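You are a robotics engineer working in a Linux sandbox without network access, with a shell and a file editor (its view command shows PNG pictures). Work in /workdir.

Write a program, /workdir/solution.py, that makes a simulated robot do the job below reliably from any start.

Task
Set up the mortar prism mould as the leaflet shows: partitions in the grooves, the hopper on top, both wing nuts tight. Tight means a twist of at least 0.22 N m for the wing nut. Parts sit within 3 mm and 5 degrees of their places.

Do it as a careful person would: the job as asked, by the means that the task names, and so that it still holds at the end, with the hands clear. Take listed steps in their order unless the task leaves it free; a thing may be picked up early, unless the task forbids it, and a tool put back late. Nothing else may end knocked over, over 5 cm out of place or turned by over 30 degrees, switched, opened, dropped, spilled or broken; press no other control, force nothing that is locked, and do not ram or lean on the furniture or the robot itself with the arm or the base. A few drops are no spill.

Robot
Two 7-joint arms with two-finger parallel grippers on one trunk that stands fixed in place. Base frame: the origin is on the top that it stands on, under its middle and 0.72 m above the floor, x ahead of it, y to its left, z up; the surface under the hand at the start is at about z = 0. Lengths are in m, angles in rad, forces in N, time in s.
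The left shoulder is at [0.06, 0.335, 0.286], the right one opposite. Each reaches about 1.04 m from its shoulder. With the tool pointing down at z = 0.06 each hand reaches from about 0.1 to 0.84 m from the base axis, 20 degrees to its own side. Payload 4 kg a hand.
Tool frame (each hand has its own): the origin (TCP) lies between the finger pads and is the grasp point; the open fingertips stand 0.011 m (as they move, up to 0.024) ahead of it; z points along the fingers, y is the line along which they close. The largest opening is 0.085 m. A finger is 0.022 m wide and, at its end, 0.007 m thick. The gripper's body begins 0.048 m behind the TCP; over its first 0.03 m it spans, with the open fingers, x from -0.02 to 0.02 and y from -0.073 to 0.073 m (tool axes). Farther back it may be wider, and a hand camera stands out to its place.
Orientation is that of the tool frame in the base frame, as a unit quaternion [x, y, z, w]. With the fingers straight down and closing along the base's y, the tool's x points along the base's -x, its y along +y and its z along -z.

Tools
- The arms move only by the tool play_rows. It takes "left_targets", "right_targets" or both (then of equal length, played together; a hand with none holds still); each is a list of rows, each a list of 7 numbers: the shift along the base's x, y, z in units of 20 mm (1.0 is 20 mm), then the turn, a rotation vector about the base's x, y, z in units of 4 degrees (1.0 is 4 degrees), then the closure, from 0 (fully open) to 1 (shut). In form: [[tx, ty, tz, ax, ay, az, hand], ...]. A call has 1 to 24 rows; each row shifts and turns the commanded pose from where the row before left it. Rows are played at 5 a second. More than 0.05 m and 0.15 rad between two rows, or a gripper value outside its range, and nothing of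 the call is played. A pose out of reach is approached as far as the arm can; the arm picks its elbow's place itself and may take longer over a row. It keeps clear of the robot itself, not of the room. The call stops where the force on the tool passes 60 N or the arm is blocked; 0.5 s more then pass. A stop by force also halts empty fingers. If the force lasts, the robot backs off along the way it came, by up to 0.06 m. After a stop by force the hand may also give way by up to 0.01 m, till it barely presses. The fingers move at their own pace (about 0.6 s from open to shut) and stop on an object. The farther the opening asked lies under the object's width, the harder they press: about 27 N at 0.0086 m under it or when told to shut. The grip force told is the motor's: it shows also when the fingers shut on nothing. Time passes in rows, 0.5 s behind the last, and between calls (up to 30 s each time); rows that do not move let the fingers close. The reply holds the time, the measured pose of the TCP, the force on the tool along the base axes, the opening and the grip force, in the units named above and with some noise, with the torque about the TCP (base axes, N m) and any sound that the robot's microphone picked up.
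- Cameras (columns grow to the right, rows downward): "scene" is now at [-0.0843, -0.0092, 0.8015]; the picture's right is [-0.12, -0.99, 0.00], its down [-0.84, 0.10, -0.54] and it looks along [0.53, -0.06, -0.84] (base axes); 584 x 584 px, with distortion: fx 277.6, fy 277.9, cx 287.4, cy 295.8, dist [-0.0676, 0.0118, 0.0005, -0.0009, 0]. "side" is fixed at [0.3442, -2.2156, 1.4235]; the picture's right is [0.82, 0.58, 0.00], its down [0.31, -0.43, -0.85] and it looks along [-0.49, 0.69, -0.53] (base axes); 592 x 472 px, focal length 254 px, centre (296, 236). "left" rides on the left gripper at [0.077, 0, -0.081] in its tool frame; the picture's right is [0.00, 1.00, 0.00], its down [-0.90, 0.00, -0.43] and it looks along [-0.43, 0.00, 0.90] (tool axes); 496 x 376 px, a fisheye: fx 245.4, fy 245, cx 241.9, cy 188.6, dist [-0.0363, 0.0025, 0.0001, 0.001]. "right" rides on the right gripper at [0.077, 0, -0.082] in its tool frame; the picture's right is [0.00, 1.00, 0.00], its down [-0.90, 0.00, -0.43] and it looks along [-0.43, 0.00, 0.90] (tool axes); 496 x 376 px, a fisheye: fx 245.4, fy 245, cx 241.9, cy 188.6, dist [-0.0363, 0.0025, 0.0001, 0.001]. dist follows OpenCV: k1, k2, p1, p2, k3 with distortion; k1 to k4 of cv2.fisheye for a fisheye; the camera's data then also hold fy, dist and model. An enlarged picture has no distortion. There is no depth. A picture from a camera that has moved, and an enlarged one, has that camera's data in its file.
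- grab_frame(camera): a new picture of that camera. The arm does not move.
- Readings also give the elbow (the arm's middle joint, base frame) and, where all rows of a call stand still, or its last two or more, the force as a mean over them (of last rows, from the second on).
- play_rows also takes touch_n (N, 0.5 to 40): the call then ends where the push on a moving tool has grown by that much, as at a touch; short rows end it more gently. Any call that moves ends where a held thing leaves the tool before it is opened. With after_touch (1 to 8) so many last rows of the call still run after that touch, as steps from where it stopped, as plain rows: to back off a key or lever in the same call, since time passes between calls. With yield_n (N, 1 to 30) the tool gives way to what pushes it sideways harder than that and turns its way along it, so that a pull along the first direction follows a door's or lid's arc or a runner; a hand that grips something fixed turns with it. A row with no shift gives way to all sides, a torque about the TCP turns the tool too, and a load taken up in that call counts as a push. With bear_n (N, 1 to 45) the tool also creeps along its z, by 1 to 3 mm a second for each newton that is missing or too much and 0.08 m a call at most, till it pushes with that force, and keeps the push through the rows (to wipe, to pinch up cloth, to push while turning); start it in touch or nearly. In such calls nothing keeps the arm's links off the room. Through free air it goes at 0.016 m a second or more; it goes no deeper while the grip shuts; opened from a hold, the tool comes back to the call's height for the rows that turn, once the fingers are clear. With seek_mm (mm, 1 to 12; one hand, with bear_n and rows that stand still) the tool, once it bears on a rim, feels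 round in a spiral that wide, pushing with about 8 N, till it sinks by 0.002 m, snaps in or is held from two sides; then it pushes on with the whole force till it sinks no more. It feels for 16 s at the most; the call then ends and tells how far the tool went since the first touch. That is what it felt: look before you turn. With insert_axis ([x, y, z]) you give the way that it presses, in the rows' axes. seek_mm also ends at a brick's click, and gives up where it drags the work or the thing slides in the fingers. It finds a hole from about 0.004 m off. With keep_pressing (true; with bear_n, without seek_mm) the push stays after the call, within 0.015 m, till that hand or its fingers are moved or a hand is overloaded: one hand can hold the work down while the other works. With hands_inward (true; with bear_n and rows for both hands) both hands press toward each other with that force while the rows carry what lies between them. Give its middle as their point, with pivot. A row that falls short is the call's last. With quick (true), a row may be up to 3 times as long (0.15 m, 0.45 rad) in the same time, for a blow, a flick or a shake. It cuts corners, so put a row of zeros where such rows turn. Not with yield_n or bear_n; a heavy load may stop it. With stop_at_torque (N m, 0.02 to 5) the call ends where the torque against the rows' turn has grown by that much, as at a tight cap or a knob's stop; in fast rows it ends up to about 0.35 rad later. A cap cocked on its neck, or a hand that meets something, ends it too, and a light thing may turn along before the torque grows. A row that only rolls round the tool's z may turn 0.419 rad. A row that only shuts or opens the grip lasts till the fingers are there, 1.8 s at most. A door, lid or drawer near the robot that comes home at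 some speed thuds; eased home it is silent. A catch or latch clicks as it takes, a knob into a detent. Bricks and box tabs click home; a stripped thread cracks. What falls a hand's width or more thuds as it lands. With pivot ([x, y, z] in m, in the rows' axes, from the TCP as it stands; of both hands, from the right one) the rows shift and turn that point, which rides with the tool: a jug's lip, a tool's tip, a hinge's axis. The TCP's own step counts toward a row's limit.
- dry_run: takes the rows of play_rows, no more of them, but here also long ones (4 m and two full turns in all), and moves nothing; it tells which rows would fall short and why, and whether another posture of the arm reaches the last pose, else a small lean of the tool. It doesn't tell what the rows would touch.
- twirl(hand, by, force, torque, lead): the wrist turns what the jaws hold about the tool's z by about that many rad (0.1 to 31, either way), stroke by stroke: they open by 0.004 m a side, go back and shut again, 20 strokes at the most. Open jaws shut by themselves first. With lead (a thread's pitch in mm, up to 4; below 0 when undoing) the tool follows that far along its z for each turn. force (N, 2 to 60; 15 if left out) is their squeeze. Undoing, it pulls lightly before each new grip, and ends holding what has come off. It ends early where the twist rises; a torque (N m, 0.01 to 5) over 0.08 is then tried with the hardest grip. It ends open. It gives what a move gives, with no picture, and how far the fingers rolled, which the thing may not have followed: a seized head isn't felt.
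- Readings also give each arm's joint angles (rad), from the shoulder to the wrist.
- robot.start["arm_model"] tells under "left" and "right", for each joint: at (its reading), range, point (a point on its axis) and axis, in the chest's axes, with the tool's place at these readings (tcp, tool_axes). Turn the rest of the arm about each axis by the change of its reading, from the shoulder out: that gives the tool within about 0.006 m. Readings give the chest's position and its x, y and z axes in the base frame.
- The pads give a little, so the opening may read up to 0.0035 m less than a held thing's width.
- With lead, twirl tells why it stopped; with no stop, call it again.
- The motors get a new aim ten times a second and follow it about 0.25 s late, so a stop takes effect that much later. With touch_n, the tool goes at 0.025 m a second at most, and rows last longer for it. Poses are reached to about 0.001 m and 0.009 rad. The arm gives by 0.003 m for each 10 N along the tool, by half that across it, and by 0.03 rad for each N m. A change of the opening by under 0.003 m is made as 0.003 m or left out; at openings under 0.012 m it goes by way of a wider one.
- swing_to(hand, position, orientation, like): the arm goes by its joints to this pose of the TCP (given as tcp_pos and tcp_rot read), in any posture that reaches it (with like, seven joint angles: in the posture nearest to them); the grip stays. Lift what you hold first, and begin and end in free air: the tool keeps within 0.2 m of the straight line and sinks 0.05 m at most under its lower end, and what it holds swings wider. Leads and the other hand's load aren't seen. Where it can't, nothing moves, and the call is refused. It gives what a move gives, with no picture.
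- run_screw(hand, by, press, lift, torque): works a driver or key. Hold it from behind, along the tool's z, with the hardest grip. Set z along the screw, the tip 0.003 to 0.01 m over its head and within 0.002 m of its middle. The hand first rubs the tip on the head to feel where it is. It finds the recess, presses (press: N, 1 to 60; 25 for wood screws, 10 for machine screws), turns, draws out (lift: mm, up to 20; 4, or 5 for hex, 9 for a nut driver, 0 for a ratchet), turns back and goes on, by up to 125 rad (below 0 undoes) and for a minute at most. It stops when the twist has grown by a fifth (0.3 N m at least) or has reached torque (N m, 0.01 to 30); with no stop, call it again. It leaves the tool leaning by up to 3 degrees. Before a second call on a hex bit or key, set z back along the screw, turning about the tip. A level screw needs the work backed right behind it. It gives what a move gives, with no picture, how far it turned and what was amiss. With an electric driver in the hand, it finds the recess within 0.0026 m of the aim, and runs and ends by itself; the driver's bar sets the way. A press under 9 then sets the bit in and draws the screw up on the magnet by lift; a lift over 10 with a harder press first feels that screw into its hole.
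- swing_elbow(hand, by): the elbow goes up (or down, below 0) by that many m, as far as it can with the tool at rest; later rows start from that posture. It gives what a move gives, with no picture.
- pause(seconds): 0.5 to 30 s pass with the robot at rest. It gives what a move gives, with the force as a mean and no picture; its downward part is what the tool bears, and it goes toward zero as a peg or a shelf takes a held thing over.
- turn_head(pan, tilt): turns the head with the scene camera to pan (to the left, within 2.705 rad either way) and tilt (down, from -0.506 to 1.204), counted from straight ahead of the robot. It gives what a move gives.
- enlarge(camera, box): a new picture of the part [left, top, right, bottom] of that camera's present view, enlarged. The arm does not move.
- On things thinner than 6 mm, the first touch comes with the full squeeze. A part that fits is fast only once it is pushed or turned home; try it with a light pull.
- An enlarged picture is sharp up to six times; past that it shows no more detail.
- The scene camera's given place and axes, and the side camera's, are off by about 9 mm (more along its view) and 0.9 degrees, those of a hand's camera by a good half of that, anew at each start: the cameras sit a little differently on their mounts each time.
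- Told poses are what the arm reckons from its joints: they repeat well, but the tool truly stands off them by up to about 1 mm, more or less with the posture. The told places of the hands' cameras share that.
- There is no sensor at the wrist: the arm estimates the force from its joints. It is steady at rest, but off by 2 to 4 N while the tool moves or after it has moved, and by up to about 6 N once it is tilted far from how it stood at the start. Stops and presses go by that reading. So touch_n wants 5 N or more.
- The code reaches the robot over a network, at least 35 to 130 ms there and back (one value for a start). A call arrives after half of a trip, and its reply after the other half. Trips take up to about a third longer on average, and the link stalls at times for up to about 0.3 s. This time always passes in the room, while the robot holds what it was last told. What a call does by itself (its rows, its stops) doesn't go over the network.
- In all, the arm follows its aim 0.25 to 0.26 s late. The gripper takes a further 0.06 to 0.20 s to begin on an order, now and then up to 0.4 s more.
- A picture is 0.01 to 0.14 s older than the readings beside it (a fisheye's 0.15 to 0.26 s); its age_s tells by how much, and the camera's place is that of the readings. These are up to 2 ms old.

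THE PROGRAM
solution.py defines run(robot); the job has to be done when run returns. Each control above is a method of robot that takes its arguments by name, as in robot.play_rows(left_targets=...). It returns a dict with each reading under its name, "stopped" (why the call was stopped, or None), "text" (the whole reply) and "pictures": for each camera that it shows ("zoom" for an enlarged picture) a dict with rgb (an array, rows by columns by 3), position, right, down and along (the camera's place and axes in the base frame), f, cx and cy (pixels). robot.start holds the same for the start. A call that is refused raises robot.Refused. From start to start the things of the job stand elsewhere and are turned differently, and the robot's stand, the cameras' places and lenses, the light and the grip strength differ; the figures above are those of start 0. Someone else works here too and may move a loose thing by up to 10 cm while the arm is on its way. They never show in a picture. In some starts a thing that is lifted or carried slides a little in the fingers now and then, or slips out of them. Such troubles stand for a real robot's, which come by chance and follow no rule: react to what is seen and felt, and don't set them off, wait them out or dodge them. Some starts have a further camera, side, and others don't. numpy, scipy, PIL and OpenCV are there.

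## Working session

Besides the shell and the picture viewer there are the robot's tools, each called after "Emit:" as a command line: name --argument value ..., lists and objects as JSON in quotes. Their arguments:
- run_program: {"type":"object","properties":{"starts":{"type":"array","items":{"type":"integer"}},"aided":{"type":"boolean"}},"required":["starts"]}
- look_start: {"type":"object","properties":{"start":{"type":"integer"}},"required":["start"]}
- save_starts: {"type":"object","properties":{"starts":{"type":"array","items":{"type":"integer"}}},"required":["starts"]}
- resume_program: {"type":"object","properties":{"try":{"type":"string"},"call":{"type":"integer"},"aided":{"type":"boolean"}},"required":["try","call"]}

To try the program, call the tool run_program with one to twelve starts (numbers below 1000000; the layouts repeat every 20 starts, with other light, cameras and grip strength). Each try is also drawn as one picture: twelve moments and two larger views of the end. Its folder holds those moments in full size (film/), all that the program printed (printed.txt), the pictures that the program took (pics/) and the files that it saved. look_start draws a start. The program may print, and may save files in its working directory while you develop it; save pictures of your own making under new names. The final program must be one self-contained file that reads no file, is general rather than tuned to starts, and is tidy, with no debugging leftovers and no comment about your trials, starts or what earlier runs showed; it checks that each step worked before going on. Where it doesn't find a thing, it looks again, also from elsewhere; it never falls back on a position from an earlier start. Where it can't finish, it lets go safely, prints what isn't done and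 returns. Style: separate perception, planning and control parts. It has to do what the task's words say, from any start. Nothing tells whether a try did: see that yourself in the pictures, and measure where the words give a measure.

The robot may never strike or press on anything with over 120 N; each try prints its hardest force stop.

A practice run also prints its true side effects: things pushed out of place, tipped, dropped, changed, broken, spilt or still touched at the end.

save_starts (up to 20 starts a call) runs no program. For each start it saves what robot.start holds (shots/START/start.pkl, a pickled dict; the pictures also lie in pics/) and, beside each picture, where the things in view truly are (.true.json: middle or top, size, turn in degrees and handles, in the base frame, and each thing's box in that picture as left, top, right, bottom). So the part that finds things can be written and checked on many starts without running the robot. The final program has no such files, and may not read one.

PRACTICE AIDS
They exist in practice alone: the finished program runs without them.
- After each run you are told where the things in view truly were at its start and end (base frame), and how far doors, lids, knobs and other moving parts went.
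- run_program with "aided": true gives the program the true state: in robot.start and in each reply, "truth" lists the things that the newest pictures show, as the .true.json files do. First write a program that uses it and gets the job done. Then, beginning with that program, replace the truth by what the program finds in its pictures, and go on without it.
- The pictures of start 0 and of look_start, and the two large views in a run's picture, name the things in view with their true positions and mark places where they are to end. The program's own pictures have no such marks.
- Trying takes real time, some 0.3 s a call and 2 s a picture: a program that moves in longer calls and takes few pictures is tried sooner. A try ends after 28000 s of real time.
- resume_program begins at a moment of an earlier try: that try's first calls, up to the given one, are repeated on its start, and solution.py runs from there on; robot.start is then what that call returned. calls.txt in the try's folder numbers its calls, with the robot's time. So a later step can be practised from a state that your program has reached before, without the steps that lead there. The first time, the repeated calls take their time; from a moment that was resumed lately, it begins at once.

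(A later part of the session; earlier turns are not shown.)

```bash
cd /workdir/dev; sed -n 1880,2380p ../solution.py
```

```text
        return scene

    def when_due(self, kind):
        """This scene as it will be when the turn of that kind of part has come."""
        scene = copy.copy(self)
        scene.steps = [[copy.copy(slot) for slot in step] for step in self.steps]
        for slot in itertools.takewhile(lambda slot: slot.kind is not kind, scene.slots):
            slot.thing = slot.thing or standing(slot.kind, scene.seat(slot))
            scene.things = [thing for thing in scene.things if thing.kind is not slot.kind]
        return scene


def standing(kind, part, score=1.0):
    """The thing for an upright part at that pose."""
    rest = kind.rests[0]
    frame = part @ inverse(rest.lay)
    return Thing(kind, rest, frame, score, frame[2, 3] - rest.height)


def symmetries(kind, flips=False):
    """The turns that leave a part looking the same; with `flips`, also those that stand it on its head."""
    count = {END_PLATE: 1, SLEEVE: 12}.get(kind, 2)
    turns = [turn(Z, 2 * np.pi * i / count) for i in range(count)]
    return turns + [S @ turn(Y, np.pi) for S in turns if flips and kind not in (HOPPER, NUT)]


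class Grip:
    """A way to hold a part. `contact` is the middle of the pads' touch, with the tool's axes, in the part's frame.

    The pads cover the length `bite` of the part, and `width` of it lies between them. Where the hand cannot
    set the part down upright, `tipped` stands it on its rim, so near upright that it rights itself when let go.
    """

    def __init__(self, contact, bite, width, cost=0.0, rolls=(0,)):
        self.contact, self.bite, self.width, self.cost, self.rolls = contact, bite, width, cost, rolls
        self.tool, self.tipped = self.rolled(0), None

    @property
    def across(self):
        """Whether the jaws close along the part's z, as on the edges of a plate."""
        return bool(abs(self.contact[2, 1]) > 0.7)

    def rolled(self, roll):
        """The tool's pose; with a roll about the part's x, the closing jaws tip the part to suit them."""
        centre = pose(self.contact[:3, 3])
        tip = shift(0, 0, self.bite / 2 - tip_ahead(self.width))
        return centre @ turn(X, roll) @ inverse(centre) @ self.contact @ tip


def from_above(x, top, bite, width, pitch, cost, rolls=(0,)):
    contact = shift(x, 0, top - bite / 2 * np.cos(pitch)) @ DOWN @ turn(Y, pitch)
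    return Grip(contact, bite, width, cost + abs(pitch) / (30 * DEG), rolls)


def grips_for(kind):
    """The grips in which a part can be set into the mould."""
    pitches = np.array([0, -12, 12, -25, 25, -35, 35]) * DEG
    if kind is HOPPER:
        return [from_above(x, HOPPER_HEIGHT, 0.018, 0.056, pitch, 120 * abs(x))
                for x in (0, -0.015, 0.015, -0.03, 0.03) for pitch in pitches[:5]]
    if kind is SLEEVE:
        return [from_above(0, SLEEVE_HEIGHT / 2, bite, 2 * SLEEVE_RADIUS, pitch, 200 * (0.016 - bite))
                for bite in (0.016, 0.010) for pitch in (*pitches, -50 * DEG, 50 * DEG)]
    if kind is NUT:
        return [from_above(0, HUB_HEIGHT, 0.010, 2 * HUB_RADIUS, 0, 0)]
    rolls = np.array([0, -10, 10, -18, 18, -26, 26, -34, 34, -42, 42]) * DEG
    aside, dear = (0.012, 120) if kind is PARTITION else (0.019, 300)
    grips = [from_above(x, PLATE_HEIGHT / 2, bite, THICKNESS[kind], pitch, dear * abs(x) + 120 * (0.02 - bite), rolls)
             for x in (0, -aside, aside) for bite in (0.020, 0.014) for pitch in pitches]
    turned = [Grip(HALF_TURN @ grip.contact, grip.bite, grip.width, grip.cost, rolls) for grip in grips]
    return grips + turned * (kind is END_PLATE)


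def edge_grips(kind):
    """Grips for a plate that lies on a face: across its whole width, with the tool rolled against it if need be."""
    half_thick, half_wide, grips = THICKNESS[kind] / 2, PLATE_HEIGHT / 2, []
    for x, pitch, roll, bite, face in itertools.product(
            (0.016, -0.016, 0, 0.03, -0.03), np.array([0, -12, 12]) * DEG, np.array([0, -3, 3, -6, 6, -15, 15, -28, 28]) * DEG,
            (2 * half_thick - 1.5 * MM, 6 * MM, 4 * MM), (np.eye(4), HALF_TURN)[:1 + (kind is END_PLATE)]):
        sine, cosine = abs(np.sin(roll)), np.cos(roll)
        contact = (face @ turn(X, -np.pi / 2) @ shift(x) @ DOWN @ turn(X, roll) @ turn(Y, pitch)
                   @ shift(0, 0, half_wide * sine - half_thick * cosine + bite / 2))
        cost = 60 * abs(abs(x) - 0.016) + 4 * abs(pitch) + 6 * abs(roll) + 500 * (2 * half_thick - bite)
        grips.append(Grip(contact, bite, 2 * (half_wide * cosine + half_thick * sine), cost))
    return grips


def end_grips(kind):
    """Deep grips near the ends of a standing plate, where a pull has leverage."""
    return [from_above(x, PLATE_HEIGHT / 2, 0.024, THICKNESS[kind], pitch * DEG, 60 * (0.072 - abs(x)))
            for x in (0.072, -0.072, 0.055, -0.055, 0.04, -0.04) for pitch in (0, -12, 12, -25, 25, -35, 35)]


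def taking_grips(kind):
    """Grips on the faces of a plate that the other hand holds out, off its middle to make room for both."""
    return [from_above(x, PLATE_HEIGHT / 2, 0.018, THICKNESS[kind], pitch * DEG, 120 * abs(x))
            for x in np.arange(-0.04, 0.041, 0.0025) for pitch in (0, -12, 12)]


def tipping_grips(kind):
    """Grips for a small part on its side: on the rims of its end faces or, for a sleeve, across its barrel."""
    length, radius, middle = (HUB_HEIGHT, HUB_RADIUS, HUB_HEIGHT / 2) if kind is NUT else (SLEEVE_HEIGHT, SLEEVE_RADIUS, 0)
    axis, grips = shift(0, 0, middle) @ turn(X, np.pi / 2), []
    bite, rolls = 4 * MM, np.array([0, -8, 8, -16, 16])[:3 if kind is NUT else 5] * DEG
    for pitch in (0, -10, 10, -25, 25):
        off_the_wing = 4 * MM * np.sign(pitch) * (kind is NUT)
        contact = axis @ turn(Y, pitch * DEG) @ shift(off_the_wing, 0, bite / 2 - radius)
        grips += [Grip(contact @ side, bite, length, abs(pitch) / 20 + (kind is SLEEVE), rolls) for side in (np.eye(4), HALF_TURN)]
    for lean in (12, 0, 22) * (kind is SLEEVE):
        contact = shift(0, 0, 0.003) @ turn(Y, (90 - lean) * DEG) @ DOWN @ shift(0, 0, -0.001)
        grips += [Grip(contact @ side, 0.010, 2 * radius, abs(lean - 12) / 30, rolls) for side in (np.eye(4), HALF_TURN)]
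    for grip in grips:
        out = -grip.tool[:3, 2]
        level = unit(out * (1, 1, 0))
        rim = pose((middle - length / 2) * Z - radius * level)
        grip.tipped = rim @ turn(np.cross(level, Z), TIPPING_TILT - np.arcsin(out[2])) @ inverse(rim)
    return grips


class Pinch(Grip):
    """A grip in which a small part is only fetched out of a tight place, and laid down as it lay."""


@functools.cache
def pinches(kind):
    """Pinches from all sides: on a sleeve's barrel or end faces; on a nut's hub, both its wing tips or one wing."""
    if kind is SLEEVE:
        sites = [(shift(0, 0, z), 2 * SLEEVE_RADIUS, 0) for z in (0, 0.008)] + [(shift(0.007) @ ON_SIDE, SLEEVE_HEIGHT, 0)]
    else:
        sites = [(shift(0, 0, HUB_HEIGHT / 2) @ turn(Z, yaw), 2 * HUB_RADIUS, 0) for yaw in (0, -0.5, 0.5)]
        sites += [(shift(0, 0, 0.019) @ turn(Z, np.pi / 2), NUT_SPAN, 0.5), (shift(0.0172, 0, 0.0175), WING_THICKNESS, 0.5),
                  (shift(0, 0.006, HUB_HEIGHT / 2) @ ON_SIDE, HUB_HEIGHT, 0)]
    grips = [Pinch(site @ turn(Y, angle * DEG) @ side @ shift(aside), bite, width, cost + 100 * (abs(aside) + 0.01 - bite))
             for (site, width, cost), angle, side, aside, bite in itertools.product(
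                 sites, range(0, 360, 15), (np.eye(4), HALF_TURN), (0, -0.007, 0.007), (0.01, 0.005))]
    return [grip for grip in grips if body_gap(kind.shape.solids, gripper_spheres(grip.width + 3 * MM), [grip.tool])[0] > -0.2 * MM]


# ======================================================================
# Planning: picking and placing
# ======================================================================

APPROACH = 0.065
AMPLE_GAP, LEAST_GAP = 5 * MM, 1.5 * MM
CLUTTER_HEIGHT = 0.035
STROKE, NARROW_COST = np.pi, 4
MOST_LEAN, OFFER_TILT, HANDS_APART = 58 * DEG, 45 * DEG, 8 * MM


def backed(tool, by=APPROACH):
    return tool @ shift(0, 0, -by)


def lifted(T, by=APPROACH):
    return moved(T, by * Z)


def stroke(tool):
    """The poses through which the tool turns a nut, with some to spare."""
    return [tool @ turn(Z, share * STROKE) for share in (0.55, 1.1)]


class Stance:
    """A tool pose at which to close or open the jaws, the opening that leaves the most room, and the way out."""

    def __init__(self, tool, opening, way, cost=0.0):
        self.tool, self.opening, self.way, self.cost = tool, opening, way, cost


def roll_cost(roll):
    return 3 * abs(roll) + 12 * roll ** 2


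def find_stance(solids, part, grip, roll, way):
    """The stance for a grip on a part at that pose, reached along `way`; None if the hand has no room."""
    tool = part @ grip.rolled(roll)
    shut = gripper_spheres(grip.width)
    if tool[2, 2] > -0.6 or (carried(shut, [tool])[0, :, 2] - shut.radii).min() < 1.2 * MM:
        return None
    least = body_gap(solids, shut, [tool]).min()
    if least < LEAST_GAP:
        return None
    poses = [way(tool, by) for by in (0, 0.012, 0.03, APPROACH)]
    width, options = grip.width * np.cos(roll) + grip.bite * abs(np.sin(roll)), []
    for play in (0.008, 0.005, 0.0035, 0.0025):
        opening = round(width + 2 * play, 3)
        gap = body_gap(solids, gripper_spheres(opening), poses).min()
        options.append((min(gap, least, 0.8 * play, AMPLE_GAP), opening))
        if gap > 0.8 * play:
            break
    gap, opening = max(options)
    return Stance(tool, opening, way, roll_cost(roll) + 4 * (1 - gap / AMPLE_GAP)) if gap >= LEAST_GAP else None


class Transfer:
    """One arm takes a thing in a grip, and sets it into a slot or lays it down as `result`.

    With no place, it hands the thing over. With no grip, it pushes the thing from the pick to the place.
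    """

    def __init__(self, arm, thing, grip, pick, place, cost):
        self.arm, self.thing, self.grip, self.pick, self.place, self.cost = arm, thing, grip, pick, place, cost
        self.slot, self.result = None, None


def fallen_plate(thing):
    return thing.kind in THICKNESS and thing.rest.name != "upright"


def levelled(plate):
    """The pose of a plate that lies on a face, without a lean too slight for pictures to tell."""
    up = plate.pose[2, 1:3]
    return plate.pose @ turn(X, np.arctan(up[1] / up[0])) if abs(up[1]) < 0.1 * abs(up[0]) else plate.pose


def cheapest(plans):
    return min((plan for plan in plans if plan), key=lambda plan: plan.cost, default=None)


class Planner:
    """Plans the next move of a part, for any of the given arms."""

    def __init__(self, scene, arms):
        self.scene, self.arms, self.narrow = scene, arms, False
        x, y, z = arms[0].kinematics.shoulder
        self.robot = TRUNK + union(cylinder(x, side * y, 0.05, 0, z + 0.06) for side in (-1, 1))

    def able(self, arm, thing, poses):
        """Whether the arm can lead its tool through the poses while the other arm is parked."""
        solids = BENCH + self.scene.obstacles(thing)
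        router = Router(arm.kinematics, solids, arm.other.parked_body, gripper_spheres(0.03))
        if self.narrow:
            router.narrow()
        return len(router.postures(poses[0], poses[1:])) > 0

    def near(self, place, without):
        solids = self.scene.obstacles(without) + self.robot
        return solids.only(solids.gaps(place[None])[:, 0] < 0.3)

    def picks(self, solids, thing, grip):
        part = levelled(thing) if fallen_plate(thing) else thing.pose
        for S in symmetries(thing.kind, flips=True):
            lean = tilt_of(part @ S @ grip.tool @ DOWN) if grip.across else tilt_of(part @ S)
            if thing.kind in THICKNESS and lean > MOST_LEAN:
                continue
            for roll in grip.rolls[:None if thing.rest.name == "upright" else 7]:
                stance = find_stance(solids, part @ S, grip, roll, backed)
                if stance:
                    yield stance
                    if stance.cost < roll_cost(roll) + 0.5 and not self.narrow:
                        break

    def strain(self, arm, pick, place, turning=False):
        """The cost of reaching far, of turning the wrist far or near to its limit, and of doing again what went wrong."""
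        shoulder = arm.kinematics.shoulder
        rolls = [wrap(yaw_of(T) - np.arctan2(*(T[:2, 3] - shoulder[:2])[::-1])) for T in (pick, place)]
        reach = sum(np.linalg.norm(T[:2, 3] - shoulder[:2]) for T in (pick, place))
        at_hand = distance(backed(pick), arm.pose) < 0.03 and angle_between(pick, arm.pose) < 0.2
        wrist = 0.15 * abs(rolls[0] - rolls[1]) + 0.1 * sum(np.abs(rolls)) + turning * abs(wrap(rolls[1] - STROKE / 2))
        failed = sum((plan.arm is arm) + 2 * (angle_between(plan.pick.tool, pick) < 0.15)
                     for plan in self.scene.failures if distance(plan.pick.tool, pick) < 0.03)
        return 2 * reach + distance(pick, place) + wrist + failed - 0.5 * at_hand

    def placing(self, solids, goal, grip):
        """The stance for setting a part down at the goal, or None."""
        if grip.tipped is None:
            return find_stance(solids, goal, grip, 0, lifted)
        tool, opening = goal @ grip.tipped @ grip.tool, grip.width + (5 * MM if grip.across else 0.012)
        hand, poses = gripper_spheres(opening), [tool, backed(tool, 0.02), backed(tool), lifted(tool, 0.02)]
        centres = apply(tool, hand.centres)
        low = centres[centres[:, 2] - hand.radii < CLUTTER_HEIGHT]
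        if body_gap(solids, hand, poses).min() < AMPLE_GAP or self.scene.bare_round(low) < 0.015:
            return None
        return Stance(tool, opening, backed)

    def transfer(self, thing, grips, goals, depth=0.0, turning=False):
        """The cheapest way to bring a thing to one of the goals and to turn it there, or None."""
        at_pick, at_place = self.near(thing.place, thing), self.near(goals[0][:3, 3], thing)

        @functools.cache
        def can_pick(arm, pick):
            return self.able(arm, thing, [backed(pick.tool), pick.tool, lifted(pick.tool)])

        @functools.cache
        def can_place(arm, place):
            then = stroke(place.tool) if turning else [place.way(place.tool)]
            return self.able(arm, thing, [lifted(place.tool, APPROACH + depth), place.tool, *then])

        best = None
        for grip in sorted(grips, key=lambda grip: grip.cost):
            if best and best.cost < grip.cost + 1.2:
                break
            places = [place for place in (self.placing(at_place, goal, grip) for goal in goals) if place]
            plans = [Transfer(arm, thing, grip, pick, place,
                              grip.cost + pick.cost + place.cost + self.strain(arm, pick.tool, place.tool, turning))
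                     for pick in (self.picks(at_pick, thing, grip) if places else ())
                     for place in places for arm in self.arms]
            plans = sorted((plan for plan in plans if not best or plan.cost < best.cost), key=lambda plan: plan.cost)
            best = next((p for p in plans if can_pick(p.arm, p.pick) and can_place(p.arm, p.place)), best)
        return best

    def into_slot(self, thing):
        """The transfer of a thing into a vacant slot, or None."""
        kind, plans = thing.kind, []
        if thing.rest.name != "upright" and kind is not HOPPER:
            return None
        for slot in self.scene.vacant(kind)[:1 if kind is PARTITION else 2]:
            turns = [turn(Z, yaw) for yaw in np.arange(8) * np.pi / 4] if kind is NUT else symmetries(kind)
            goals = [self.scene.seat(slot) @ S for S in turns]
            plans.append(self.transfer(thing, grips_for(kind), goals, slot.depth, kind is NUT))
            if plans[-1]:
                plans[-1].slot = slot
        return cheapest(plans)

    @staticmethod
    def carrying(thing):
        """The grips in which a thing can be carried to a resting place."""
        return (tipping_grips if thing.kind in SMALL_PARTS and thing.rest.name != "upright" else grips_for)(thing.kind)

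    def graspable(self, thing, worst=np.inf):
        solids = self.near(thing.place, thing)
        return any(pick.cost + grip.cost < worst and self.able(arm, thing, [backed(pick.tool), pick.tool])
                   for grip in self.carrying(thing) for pick in self.picks(solids, thing, grip) for arm in self.arms)

    def resting_places(self, thing, rest):
        """The thing as it could rest on the bare bench or base plate; handy places first."""
        scene, solids = self.scene, self.scene.obstacles(thing)
        seats = np.array([scene.seat(slot)[:3, 3] for slot in scene.vacant(thing.kind)[:1] if thing.kind is not PARTITION]
                         or [scene.base.place])
        spots, room = scene.spots[scene.elbow_room > 0.045], scene.elbow_room[scene.elbow_room > 0.045]
        way = np.linalg.norm(spots - seats[0], axis=1) + 0.5 * np.linalg.norm(spots - thing.place, axis=1)
        reach = {arm: np.linalg.norm((spots - arm.kinematics.shoulder)[:, :2], axis=1) for arm in (self.arms[0], self.arms[0].other)}
        cramped = sum(np.maximum(0.24 - away, 0) for away in reach.values()) + np.maximum(0.2 - spots[:, 0], 0)
        far = np.maximum(np.min([reach[arm] for arm in self.arms], axis=0) - 0.65, 0)
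        spots = spots[np.argsort(way + 3 * (cramped + far) - 4 * np.minimum(room, 0.08))]
        gap = 0.045 if thing.kind in SMALL_PARTS else 0.025
        tried = []
        for spot in [scene.base.place] * (thing.kind is END_PLATE) + list(spots):
            if not within_reach(spot) or any(np.linalg.norm(spot - other) < 0.04 for other in tried):
                continue
            tried.append(spot)
            ground = ground_at(scene.base, spot)
            standing_out = solids.only(solids.corners()[..., 2].max(axis=1) > ground + MM)
            for yaw in yaw_of(thing.frame) + np.array([0, 1, -1, 2, -2, 3, -3, 4]) * np.pi / 4:
                there = Thing(thing.kind, rest, flat_pose(*spot[:2], ground + rest.lowest, yaw), 1.0, ground)
                if standing_out.gaps(there.points).min() > gap and (ground or scene.bare_round(there.points) > 0.025):
                    yield there
            if len(tried) > 60:
                return

    def staging(self, thing, helpers):
        """A transfer to a resting place from which the helpers can set the thing into its slot, or None."""
        turns = symmetries(thing.kind) if thing.kind is SLEEVE else [np.eye(4)]
        for there in self.resting_places(thing, thing.kind.rests[0]) if self.graspable(thing) else ():
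            plan = self.transfer(thing, self.carrying(thing), [there.pose @ S for S in turns])
            sequel = plan and Planner(self.scene.supposing(thing, there).when_due(thing.kind), helpers).into_slot(there)
            if sequel:
                plan.result, plan.cost = there, plan.cost + sequel.cost
                return plan
        return None

    def putting_away(self, arm, thing, grip):
        """The transfers that lay a thing, as the arm holds it, in a resting place."""
        flat = grip.across and thing.kind in THICKNESS
        for there in self.resting_places(thing, thing.rest if isinstance(grip, Pinch) else thing.kind.rests[flat]):
            if flat and (there.pose @ grip.tool)[2, 2] > 0:
                there = askew(thing.kind, there.pose @ HALF_TURN)
            place = self.placing(self.near(there.place, thing), there.pose, grip)
            if place and self.able(arm, thing, [lifted(place.tool), place.tool, place.way(place.tool)]):
                plan = Transfer(arm, thing, grip, None, place, place.cost)
                plan.result = there
                yield plan

    def freeing(self, thing):
        """A transfer that fetches a small part out of a tight place, or None."""
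        taking = self.taking(thing, pinches(thing.kind))
        if not taking:
            return None
        held = askew(thing.kind, taking.pick.tool @ inverse(taking.grip.tool))
        plan = next(Planner(self.scene.supposing(thing, None), [taking.arm]).putting_away(taking.arm, held, taking.grip), None)
        if plan:
            plan.thing, plan.pick, plan.cost = thing, taking.pick, taking.cost
        return plan

    def pushing(self, thing, heading, length):
        """The move in which the shut fingers push a thing that far along the x of a level frame, or None."""
        solids, hand, by = self.near(thing.place, thing), gripper_spheres(0), length * heading[:3, 0]
        rear = apply(inverse(heading), thing.points)[:, 0].min()
        floor = max(thing.points[:, 2].min(), 0) + 2.5 * MM
        leans = [(0, 0), *itertools.product((20, 35, 45), range(0, 360, 45))]
        for (lean, bearing), spin in itertools.product(leans, np.arange(4) * np.pi / 2):
            slant = turn(turn(Z, bearing * DEG)[:3, 0], lean * DEG)
            tool = heading @ shift(rear - 0.016) @ slant @ DOWN @ turn(Z, spin) @ shift(0, 0, -tip_ahead(0))
            tool = lifted(tool, floor - (apply(tool, hand.centres)[:, 2] - hand.radii).min())
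            start, end = (Stance(T, 0, backed) for T in (tool, moved(tool, by + 0.008 * unit(by))))
            way_in, way_on = through([backed(tool), tool], 0.015), through([tool, end.tool, backed(end.tool)], 0.015)
            if body_gap(solids + thing.solids, hand, way_in).min() > 2 * MM < body_gap(solids, hand, way_on).min():
                plans = [Transfer(arm, thing, None, start, end, 10 * length + lean / 30 + self.strain(arm, tool, end.tool))
                         for arm in self.arms if self.able(arm, thing, [backed(tool), tool, end.tool])]
                if plans:
                    return cheapest(plans)
        return None

    def shoving(self, thing):
        """The move that pushes a thing along the bench to where it can be taken, or None."""
        kind, solids, plans = thing.kind, self.near(thing.place, thing), []
        rest = kind.rests[1] if fallen_plate(thing) else thing.rest
        for yaw, length in itertools.product(np.arange(4) * np.pi / 2, (0.04, 0.08, 0.13)):
            heading = flat_pose(*thing.place, yaw_of(thing.frame) + yaw)
            there = Thing(kind, rest, moved(flat_pose(*thing.place, yaw_of(thing.frame)), length * heading[:3, 0]))
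            if thing.points[:, 2].min() > 0.02 or overlap(there, solids) or not within_reach(there.place):
                continue
            then = Planner(self.scene.supposing(thing, there), self.arms)
            sequel = then.taking(there, edge_grips(kind) if fallen_plate(thing) else self.carrying(there))
            plan = sequel and self.pushing(thing, heading, length)
            if plan:
                plan.cost += sequel.cost / 2
                plans.append(plan)
        return cheapest(plans)

    def tightening(self, slot):
        """The transfer that takes a nut on its stud and only turns it, or None."""
        scene = copy.copy(self.scene)
        scene.steps = [[other for other in step if other is not slot] for step in scene.steps]
        solids = Planner(scene, self.arms).near(slot.thing.place, None)
        grip = grips_for(NUT)[0]
        nut = standing(NUT, flat_pose(*self.scene.seat(slot)[:2, 3], SLEEVE_TOP + MM, yaw_of(slot.thing.pose)))
        plans = [Transfer(arm, nut, grip, pick, pick, self.strain(arm, pick.tool, pick.tool, True))
                 for pick in self.picks(solids, nut, grip) for arm in self.arms]
        for plan in plans:
            plan.slot = slot
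        return cheapest(p for p in plans if self.able(p.arm, None, [backed(p.pick.tool), p.pick.tool, *stroke(p.pick.tool)]))

    def taking(self, thing, grips):
        """The cheapest transfer that only takes a thing, or None."""
        solids, best = self.near(thing.place, thing), None
        for grip in sorted(grips, key=lambda grip: grip.cost):
            if best and best.cost < grip.cost + 3:
                break
            plans = [Transfer(arm, thing, grip, pick, None, grip.cost + pick.cost / 2 + self.strain(arm, pick.tool, pick.tool))
                     for pick in self.picks(solids, thing, grip) for arm in self.arms]
            best = cheapest([best] + [p for p in plans if (not best or p.cost < best.cost)
                                      and self.able(p.arm, thing, [backed(p.pick.tool), p.pick.tool, lifted(p.pick.tool)])])
        return best

    def loosenings(self, thing):
        """The transfers that take a plate by an end; first by the one that juts out over the bare bench."""
        if thing.kind not in THICKNESS or thing.place[2] > PLATE_HEIGHT + RACK_HEIGHT:
            return []
        plans = [self.taking(thing, [grip for grip in end_grips(thing.kind) if grip.contact[0, 3] * side > 0]) for side in (-1, 1)]
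        return sorted(filter(None, plans), key=lambda plan: plan.cost - 600 * self.scene.bareness(plan.pick.tool[:3, 3]))

    def taking_over(self, giver, tool, links):
        """The other arm's transfer for the plate that the giver holds out, with its tool and links there; or None."""
        taker, kind, solids = giver.other, giver.held.kind, BENCH + self.scene.obstacles()
        part, opening = tool @ giver.held.in_tool, round(THICKNESS[kind] + 0.018, 3)
        hand = gripper_spheres(opening) + gripper_spheres(THICKNESS[kind])
        jaws = (gripper_spheres(PLATE_HEIGHT) + gripper_spheres(PLATE_HEIGHT + 0.012)).at(tool)
        router = Router(taker.kinematics, solids, links, gripper_spheres(opening))
        for grip in sorted(taking_grips(kind), key=lambda grip: grip.cost):
            for S in symmetries(PARTITION, flips=True):
                T = part @ S @ grip.tool
                if (T[2, 2] < -0.4 and sphere_gap(carried(hand, [T, backed(T, 0.03)]), hand.radii, jaws.centres, jaws.radii).min()
                        > HANDS_APART and len(router.postures(backed(T), [T]))):
                    if kind is END_PLATE and S[1, 1] < 0:
                        grip = Grip(HALF_TURN @ grip.contact, grip.bite, grip.width)
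                    return Transfer(taker, standing(kind, T @ inverse(grip.tool)), grip, Stance(T, opening, backed), None, grip.cost)
        return None

    def offers(self, giver):
        """Tool poses at which the giver can hold out its plate, aslant, so that the other arm can take it by its faces."""
        side, (x, y, _) = np.sign(giver.kinematics.shoulder[1]), self.scene.base.place
        router = Router(giver.kinematics, BENCH + self.scene.obstacles(), Spheres([-X], 0), giver.hand())
        for aside, height, ahead, yaw in itertools.product((0.22, -0.22, 0), (0.14, 0.19), (0.03, 0.1), (0, np.pi)):
            part = shift(x + ahead, y + aside, height) @ turn(X, -side * OFFER_TILT) @ DOWN @ turn(Z, yaw)
            roll = np.arcsin(giver.held.in_tool[2, 2]) * np.sign(giver.held.in_tool[1, 2])
            tool = part @ turn(X, roll / 2)
            postures = router.postures(tool, [backed(tool)]) if router.hand_gap([tool])[0] > 0.03 else ()
            if len(postures):
                centres, radii, _ = link_spheres(giver.kinematics, postures[:1])
                if self.taking_over(giver, tool, Spheres(centres[0], radii)):
                    yield tool

    def next_move(self, things, helpers, early=False):
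        """The cheapest move for one of the things: into a slot unless it is `early`, to a resting place, or to the other hand.

        Each way of moving comes with the least that it can cost, and with a surcharge for the moves that must follow it.
        """
        ways = [(0, 0, self.into_slot, [] if early else things),
                (4.5, 0.5, lambda thing: self.staging(thing, helpers), things),
                (7, 5, lambda thing: self.taking(thing, edge_grips(thing.kind)), list(filter(fallen_plate, things))),
                (8, 6.5, self.freeing, [thing for thing in things if thing.kind in SMALL_PARTS]),
                (14, 11, self.shoving, [] if early else things)]
        best = None
        for self.narrow, (least, surcharge, way, suited) in itertools.product((False, True), ways):
            for thing in suited:
                plan = way(thing) if not best or best.cost > least + NARROW_COST * self.narrow + 2 else None
                if plan:
                    plan.cost += surcharge + NARROW_COST * self.narrow
                best = cheapest([best, plan])
        return best
```

```bash
cd /workdir/dev; sed -n 2380,2860p ../solution.py
```

```text
        return best


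# ======================================================================
# Control: one arm with its gripper and camera
# ======================================================================

STRETCH = 9


class Setback(Exception):
    """A step did not go as planned."""


class Refused(Setback):
    """The robot refuses a call."""


class Blocked(Setback):
    """An arm finds no clear way."""


class Lost(Setback):
    """A part is not where it was thought to be."""


class Jammed(Lost):
    """The jaws cannot get round a part, or it does not come free."""


class Link:
    """The connection to the robot, with its newest readings."""

    def __init__(self, robot):
        self.robot, self.readings = robot, dict(robot.start)

    def call(self, name, **arguments):
        try:
            reply = getattr(self.robot, name)(**arguments)
        except self.robot.Refused as refusal:
            raise Refused(f"{name} was refused: {refusal}") from None
        self.readings.update(reply)
        return reply


class Held:
    """A part in the jaws: its pose in the tool frame, and the least opening that still holds it."""

    def __init__(self, kind, grip, in_tool):
        self.kind, self.grip, self.in_tool = kind, grip, in_tool
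        self.least = 0.6 * THICKNESS.get(kind, grip.width) - 2 * MM


class Arm:
    def __init__(self, link, side):
        self.link, self.side = link, side
        start = link.robot.start
        chest = pose(start["chest position"], np.array(start["chest axes"]).T)
        self.kinematics = Kinematics(start["arm_model"][side], chest)
        self.mount = Mount()
        self.lens = View(start["pictures"][side], Mount())
        self.lens_in_tool = inverse(self.pose) @ self.lens.told
        self.closure = 1 - min(self.opening / FULL_OPENING, 1)
        self.held, self.other, self.parked_body, self.base_frame = None, None, None, None

    def reading(self, name):
        return self.link.readings[f"{self.side}_{name}"]

    @property
    def pose(self):
        return pose(self.reading("tcp_pos"), Rotation.from_quat(self.reading("tcp_rot")).as_matrix())

    @property
    def joints(self):
        return np.array(self.reading("joint angles"))

    @property
    def opening(self):
        return float(np.clip(self.reading("opening"), 0, FULL_OPENING))

    @property
    def force(self):
        return np.array(self.reading("ft_force"))

    @property
    def twist(self):
        return self.reading("moment")[2]

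    @property
    def part(self):
        """The pose of the held part."""
        return self.pose @ self.held.in_tool

    def tool_for(self, part):
        """The tool pose that brings the held part to that pose."""
        return part @ inverse(self.held.in_tool)

    def rows_to(self, poses):
        rows, last = [], self.pose
        for T in poses:
            rows.append([*(T[:3, 3] - last[:3, 3]) / 0.02, *rotation_between(last, T) / (4 * DEG), self.closure])
            last = T
        return [[float(v) for v in row] for row in rows]

    def order(self, name, **arguments):
        """One call that moves this arm. Returns why it stopped early, if it did."""
        stopped = self.link.call(name, **arguments)["stopped"]
        for arm in (self, self.other):
            if arm.held and arm.opening < arm.held.least:
                name, arm.held = arm.held.kind.name, None
                raise Lost(f"the {name} slipped out of the jaws")
        return stopped

    def play(self, poses, **options):
        """Lead the tool through the poses. A held part that only shifts in the jaws does not end the move."""
        jolts = 0
        while poses:
            poses = straight(self.pose, poses[0], step=0.048, turn_step=0.145) + poses[1:]
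            part, poses = poses[:24], poses[24:]
            stopped = self.order("play_rows", **{f"{self.side}_targets": self.rows_to(part)}, **options)
            if stopped and "left the tool" in stopped and jolts < 5:
                reached = np.argmin([distance(T, self.pose) + 0.1 * angle_between(T, self.pose) for T in part])
                poses, jolts = part[reached:] + poses, jolts + 1
            elif stopped:
                return stopped
        return None

    def set_opening(self, opening):
        self.closure = float(np.clip(1 - opening / FULL_OPENING, 0, 1))
        self.rest(1)

    def rest(self, rows=2, **options):
        still = [[0.0] * 6 + [self.closure]] * rows
        return self.order("play_rows", **{f"{self.side}_targets": still}, **options)

    def move(self, goal, step=0.03, **options):
        return self.play(straight(self.pose, goal, step=step), **options)

    def roll(self, angle, step=0.27, **options):
        """Turn the tool clockwise about the vertical. The place that it is aimed at stays, even if it is pushed aside."""
        angles, start = np.linspace(0, angle, int(np.ceil(abs(angle) / step)) + 1)[1:], self.pose
        return self.play([pose(start[:3, 3], turn(Z, -a)[:3, :3] @ start[:3, :3]) for a in angles], **options)

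    def free_elbow(self):
        """Raise the elbow if it has wandered to the trunk, as it does when the tool rolls far. Returns whether it rose."""
        x, y, z = self.reading("elbow")
        if np.hypot(x, y) < 0.16:
            self.order("swing_elbow", hand=self.side, by=0.3)
        return self.reading("elbow")[2] > z + 0.01

    def travel(self, poses, still_clear):
        """Play the poses stretch by stretch, as long as the rest is clear from the posture that the arm has come to."""
        for i in range(0, len(poses), STRETCH):
            if i and not still_clear(poses[i:]):
                return False
            stopped = self.play(poses[i:i + STRETCH])
            if stopped:
                raise Setback(f"the {self.side} arm was stopped: {stopped}")
        return True

    def swing(self, T, joints):
        stopped = self.order("swing_to", hand=self.side, position=T[:3, 3].tolist(), like=joints.tolist(),
                             orientation=Rotation.from_matrix(T[:3, :3]).as_quat().tolist())
        if stopped and "left the tool" not in stopped:
            raise Setback(f"the {self.side} arm was stopped: {stopped}")
        return not stopped

    def links(self):
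        """The arm from its foot to its wrist, as spheres."""
        centres, radii, _ = link_spheres(self.kinematics, self.joints[None])
        x, y, z = self.kinematics.shoulder
        return Spheres(centres[0], radii) + Spheres(lattice([x], [y], np.linspace(0.03, z, 7)), 0.05)

    def hand(self):
        """The hand and what it holds, as spheres in the tool frame."""
        load = self.held.kind.spheres.at(self.held.in_tool) if self.held else Spheres()
        return gripper_spheres(round(self.opening, 3)) + load

    def body(self):
        return self.links() + self.hand().at(self.pose)

    def view(self, picture):
        return View(picture, self.mount, gripper_solids(self.opening).at(self.pose), self.links() + self.other.body())

    def look_around(self):
        """A whole picture from the hand's camera."""
        return self.view(self.link.call("grab_frame", camera=self.side)["pictures"][self.side])

    def look(self, points, margin=8):
        """An enlarged picture of the points from the hand's camera."""
        pixels = self.lens.project(points, self.pose @ self.lens_in_tool @ self.mount.error)
        size = np.array([self.lens.width, self.lens.height])
        pixels = np.clip(pixels, 0, size)
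        low, high = pixels.min(axis=0) - margin, pixels.max(axis=0) + margin
        half = np.clip((high - low).max() / 2, 42, 170)
        middle = np.clip((low + high) / 2, half, size - half)
        frame = [int(v) for v in (*(middle - half), *(middle + half))]
        picture = self.link.call("enlarge", camera=self.side, box=frame)["pictures"]["zoom"]
        return self.view(picture)


# ======================================================================
# Control: travelling and surveying
# ======================================================================

PARK_OFFSET = 0.4
VANTAGES = ((0.0, 0.28), (0.07, 0.24), (0.03, 0.2))


def downward(x, y, z, yaw):
    """The tool pointing down; at yaw 0 its camera is on the side of the base's +x."""
    return flat_pose(x, y, z, yaw) @ DOWN


class Cell:
    """The two arms and the scene that they work in."""

    def __init__(self, robot):
        self.link, self.scene = Link(robot), Scene()
        self.left, self.right = self.arms = Arm(self.link, "left"), Arm(self.link, "right")
        self.left.other, self.right.other = self.right, self.left
        self.vantages = itertools.cycle(VANTAGES)

    def router(self, arm):
        return Router(arm.kinematics, BENCH + self.scene.obstacles(), arm.other.body(), arm.hand(), bool(arm.held))

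    def ease(self, arm):
        """Swing the elbow back where it has wandered to an awkward place."""
        joints = self.router(arm).easier_posture(arm.joints, arm.pose)
        if joints is not None:
            with contextlib.suppress(Refused):
                arm.swing(arm.pose, joints)

    def go(self, arm, goals, then=()):
        """Travel to one of the goals, from which the arm can go on through `then`."""
        router = self.router(arm)

        def still_clear(poses):
            return router.follows(arm.joints, poses) is not None

        def swing(T, joints):
            try:
                return arm.swing(T, joints)
            except Refused:
                router.futile.append(np.array([arm.joints, joints]))
                return False

        def make_room():
            """Try what may open a route. Returns whether there was anything left to try."""
            if arm.free_elbow():
                return True
            way_out = router.way_out(arm.joints, arm.pose)
            if way_out:
                arm.travel(way_out, still_clear)
            return bool(way_out) or router.narrow()

        for _ in range(12):
            route = router.best_route(arm.joints, arm.pose, goals, then)
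            if not route and make_room():
                continue
            if not route:
                break
            if (arm.travel(route.before, still_clear) and all(swing(*ends) for ends in route.swings)
                    and arm.travel(route.after, still_clear)):
                if router.follows(arm.joints, [arm.pose], then) is not None:
                    return
                router.futile.append(np.array([arm.joints] * 2))
        raise Blocked(f"the {arm.side} arm finds no clear way")

    def hover(self, arm, x, y, z, yaw):
        """Bring the tool to about that place, pointing down, and let it come to rest."""
        inward = -np.sign(y - self.scene.base.place[1])
        self.go(arm, [downward(x + dx, y + inward * dy, z, yaw + turned * DEG)
                      for dy in (0, 0.04, 0.08) for dx in (0, 0.05) for turned in (0, -15, 15, -30, 30)])
        arm.rest(1)

    def park(self, arm):
        """Take the arm well aside of the base plate."""
        x, y, _ = self.scene.base.place
        aside = np.sign(arm.kinematics.shoulder[1])
        if aside * (arm.pose[1, 3] - y) < PARK_OFFSET - 0.09 or arm.pose[2, 3] < 0.23:
            self.hover(arm, x, y + aside * PARK_OFFSET, 0.28, 0)
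        self.ease(arm)
        arm.parked_body = arm.body()

    def first_look(self):
        """Find the walls and the base plate, roughly, in the pictures of the start; failing that, with the head turned."""
        pictures = self.link.robot.start["pictures"]
        views, robot = [arm.view(pictures[arm.side]) for arm in self.arms], self.left.body() + self.right.body()
        for pan in (None, 0.3, -0.4, 0.7):
            if pan:
                self.link.call("turn_head", pan=pan, tilt=1.0)
                pictures = self.link.call("grab_frame", camera="scene")["pictures"]
            views.append(View(pictures["scene"], Mount(), None, robot))
            bases = [poses[0] for view in views for poses in find_by_colour(view, BASE)]
            if bases:
                base = max(bases, key=lambda thing: thing.score)
                base.frame = flat_pose(*base.place, wrap(yaw_of(base.frame), np.pi))
                self.scene.base = base
                return self.scene.map_room(BenchMap(views), 0.01)
        raise Setback("the base plate is not found")

    def calibrate(self, arm):
        """Fit the camera's mount, and the base plate, to three close views of the plate."""
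        base, views = self.scene.base, []
        for yaw in (np.pi, np.pi / 2, 0):
            self.hover(arm, *base.place[:2], 0.19, yaw)
            views.append(arm.look(base.points, margin=20))
        found = [poses[0] for view in views for poses in find_by_colour(view, BASE) if poses[0].score > 0.85]
        if found:
            yaw = np.mean([wrap(yaw_of(thing.frame), np.pi) for thing in found])
            base.frame = flat_pose(*np.mean([thing.place for thing in found], axis=0), yaw)
        for reach in (0.008, 0.003):
            base = base.fitted(views, reach, mount=arm.mount)
        if base.score < 0.5:
            raise Setback("the base plate does not show clearly")
        self.scene.base, arm.base_frame = base, base.frame

    def check_slot(self, arm, views, slot, guesses):
        """Note the part that sits right in a slot, or the partition that is wedged there. Returns its pose if there is one."""
        slot.thing = None
        thing, seated, seen = find_seated(views, self.scene, arm.base_frame, slot, guesses)
        if seated:
            slot.thing = thing
        elif slot.kind is PARTITION and thing.score > SURE:
            self.scene.note(thing)
        else:
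            return None
        return seen

    def note_seated(self, arm, views):
        """Note the parts that are in their slots already, as one may be that slipped out of the jaws over it."""
        scene = self.scene
        for step in scene.steps:
            for slot in (slot for slot in step if not slot.thing):
                seat = arm.base_frame @ inverse(scene.base.frame) @ scene.seat(slot)
                guesses = [lifted(seat, proud) for proud in (0, 0.01, 0.02)] if slot.kind is not NUT else [
                    lifted(seat, -share * NUT_TRAVEL) @ turn(Z, yaw * DEG) for share in (0, 0.5, 1) for yaw in range(0, 180, 20)]
                self.check_slot(arm, views, slot, guesses)
            if not all(slot.thing for slot in step):
                return

    def survey(self):
        """Look over the whole bench with both hands' cameras, from other places each time, and list the loose parts."""
        scene, views, close = self.scene, [], {arm: [] for arm in self.arms}
        ahead, height = next(self.vantages)
        for arm, steps in ((self.right, (-0.38, -0.19, 0)), (self.left, (0.4, 0.2, 0))):
            self.park(arm.other)
            for yaw, order in ((np.pi, steps), (0, steps[::-1])):
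                for step in order:
                    self.hover(arm, scene.base.place[0] + ahead, scene.base.place[1] + step, height, yaw)
                    views.append(arm.look_around())
                    if step == 0 and arm.base_frame is not None:
                        close[arm].append(arm.look(scene.base.points))
                if arm.base_frame is None:
                    self.calibrate(arm)
        self.park(self.left)
        self.note_seated(self.left, close[self.left])
        bench = BenchMap(views)
        if not len(scene.spots):
            scene.map_room(bench, 0.005)
        plates = [thing for thing in scene.things if thing.kind in THICKNESS]
        unmoved = [plate for plate in plates if still_there(views, plate)]
        scene.mishaps += [plate.place for plate in plates if plate not in unmoved]
        scene.things = find_parts(views, scene.base, scene.fixed(), scene.wanted(), scene.mishaps, unmoved)
        scene.spots, scene.elbow_room = bench.elbow_room(union(t.solids for t in scene.things if t.kind.colour))


# ======================================================================
# Control: handling the parts
# ======================================================================

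TOUCH, PUSH, SHOVE = 9, 10, 15
HOVER_HIGH, HOVER_LOW = 0.045, 0.012
TIGHT, SNUG, MOST_STROKES, CLEAR_OF_WINGS = 0.45, 2 * MM, 18, NUT_SPAN + 0.012
SEATED, THREADED, DEEP_IN_GROOVES = 2.5 * MM, 2.2 * MM, 0.012
PAD_FRICTION = 0.58
JAW_PLAY = 0.55  # how far the jaws can turn on a nut's hub till they meet its wings
GIVE = 0.15 * MM  # how far the arm gives sideways for each newton
AIM_OFFSETS = 0.7 * MM * np.array([(0, 0), (0, 0), (1, 1), (-1, -1), (1, -1), (-1, 1)])


def turned_since(start, tool):
    """How far a tool that points down has turned clockwise, within a stroke."""
    return wrap(yaw_of(start) - yaw_of(tool) - STROKE / 2) + STROKE / 2


class Fitter(Cell):
    """Takes parts, lays them down and sets them into the mould."""

    def side_views(self, arm, plate):
        """From one place a plate's height and lean hardly show, so the hand swings aside about it, if it has room, and back."""
        start, router = arm.pose, self.router(arm)
        for angle in (0.4, -0.4, 0.25, -0.25):
            poses = straight(start, lifted(plate.frame @ turn(X, angle) @ inverse(plate.frame) @ start, 0.01))
            if router.hand_gap(poses).min() > TRAVEL_CLEARANCE and router.follows(arm.joints, poses) is not None:
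                arm.play(poses)
                arm.rest(1)
                view = arm.look(plate.points, margin=25)
                arm.move(start)
                return [view]
        return []

    def inspect(self, arm, thing):
        """The thing as the hand's camera shows it from close by."""
        views = self.side_views(arm, thing) if thing.kind in THICKNESS else []
        arm.rest(1)
        found = recognise([*views, arm.look(thing.points, margin=25)], thing, self.scene.obstacles(thing), self.scene.wanted())
        self.scene.replace(thing)
        if not found:
            raise Lost(f"the {thing.kind.name} is not where it was seen")
        self.scene.note(found)
        return found

    def look_closer(self, thing):
        """Inspect a thing from above, or from nearer the middle of the bench, where the least of it is hidden."""
        arm = min(self.arms, key=lambda arm: np.linalg.norm(arm.kinematics.shoulder - thing.place))
        self.park(arm.other)
        solids, router = self.scene.obstacles(thing), self.router(arm)
        inward = unit((self.scene.base.place + 0.1 * X - thing.place) * (1, 1, 0))
        goals = [downward(*thing.place + height * Z + aside * inward, yaw)
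                 for height, aside in ((0.14, 0), (0.19, 0), (0.16, 0.07), (0.19, 0.12)) for yaw in np.arange(8) * np.pi / 4]
        goals = [T for T in goals if router.hand_gap([T])[0] > TRAVEL_CLEARANCE and len(router.postures(T))]
        goals.sort(key=lambda T: solids.hide(thing.points, (T @ arm.lens_in_tool)[:3, 3]).mean() + distance(T, thing.frame))
        self.go(arm, goals[:10])
        return self.inspect(arm, thing)

    def line_up(self, plan, choose):
        """Bring the hand before the thing, and plan anew for what it sees there till the plan holds."""
        arm = plan.arm
        self.park(arm.other)
        self.ease(arm)
        for _ in range(3):
            arm.set_opening(plan.pick.opening)
            self.go(arm, [backed(plan.pick.tool)], [plan.pick.tool])
            thing = self.inspect(arm, plan.thing)
            plan = choose(thing, [arm]) if thing.kind is plan.thing.kind else None
            if not plan or distance(backed(plan.pick.tool), arm.pose) < 0.015 > angle_between(plan.pick.tool, arm.pose) / 20:
                break
        return plan

    def grasp(self, plan):
        """Bring the jaws round the thing and close them. They may stop short, if that leaves a hold."""
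        arm, stance, grip, thing = plan.arm, plan.pick, plan.grip, plan.thing
        flat = thing.rest.name == "flat"

        def shortfall():
            return (inverse(arm.pose) @ stance.tool)[2, 3]

        stopped = arm.move(backed(stance.tool, 0.008), 0.008, touch_n=TOUCH) or arm.move(stance.tool, 0.004, touch_n=TOUCH)
        if not stopped and distance(arm.pose, stance.tool) > 5 * MM:
            self.release(arm, stance)
            raise Blocked(f"the {arm.side} arm does not get to the {thing.kind.name}")
        if flat and not stopped:  # the fingertips feel for what the plate lies on
            stopped = arm.move(backed(stance.tool, -8 * MM), 0.003, touch_n=TOUCH) or arm.move(stance.tool)
        if stopped and thing.kind in THICKNESS and not grip.across and shortfall() < grip.bite - 6 * MM:
            arm.set_opening(0)  # this rights a plate that leans
            arm.set_opening(grip.width + 5 * MM)
            stopped = arm.move(stance.tool, 0.004, touch_n=TOUCH)
        if stopped and shortfall() < grip.bite - (2 * MM if grip.across or thing.kind in SMALL_PARTS else 9 * MM):
            advance = tip_ahead(grip.width) - tip_ahead(arm.opening)  # the fingertips go ahead as they close
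            stopped = arm.move(backed(arm.pose, advance + (-1.5 if flat else 1.5) * MM))
        if stopped:
            self.release(arm, stance)
            raise Jammed(f"the jaws do not get round the {thing.kind.name}")
        self.close_on(arm, thing, grip, stance)

    def close_on(self, arm, thing, grip, stance):
        """Shut the jaws on a thing; on a plate's edges in two steps, lest a finger that misses let the other push it far."""
        for opening in (grip.width - 0.01, 0) if grip.across and thing.kind in THICKNESS else (0,):
            arm.set_opening(opening)
            excess = arm.opening - grip.width
            if not -5 * MM < excess < 3 * MM:
                self.release(arm, stance)
                raise (Jammed if excess > 0 else Lost)(f"the jaws do not close on the {thing.kind.name} as planned")
        arm.held = Held(thing.kind, grip, inverse(grip.tool))
        self.scene.replace(thing)

    def take_hold(self, plan):
        plan.arm.set_opening(plan.pick.opening)
        self.go(plan.arm, [backed(plan.pick.tool)], [plan.pick.tool])
```

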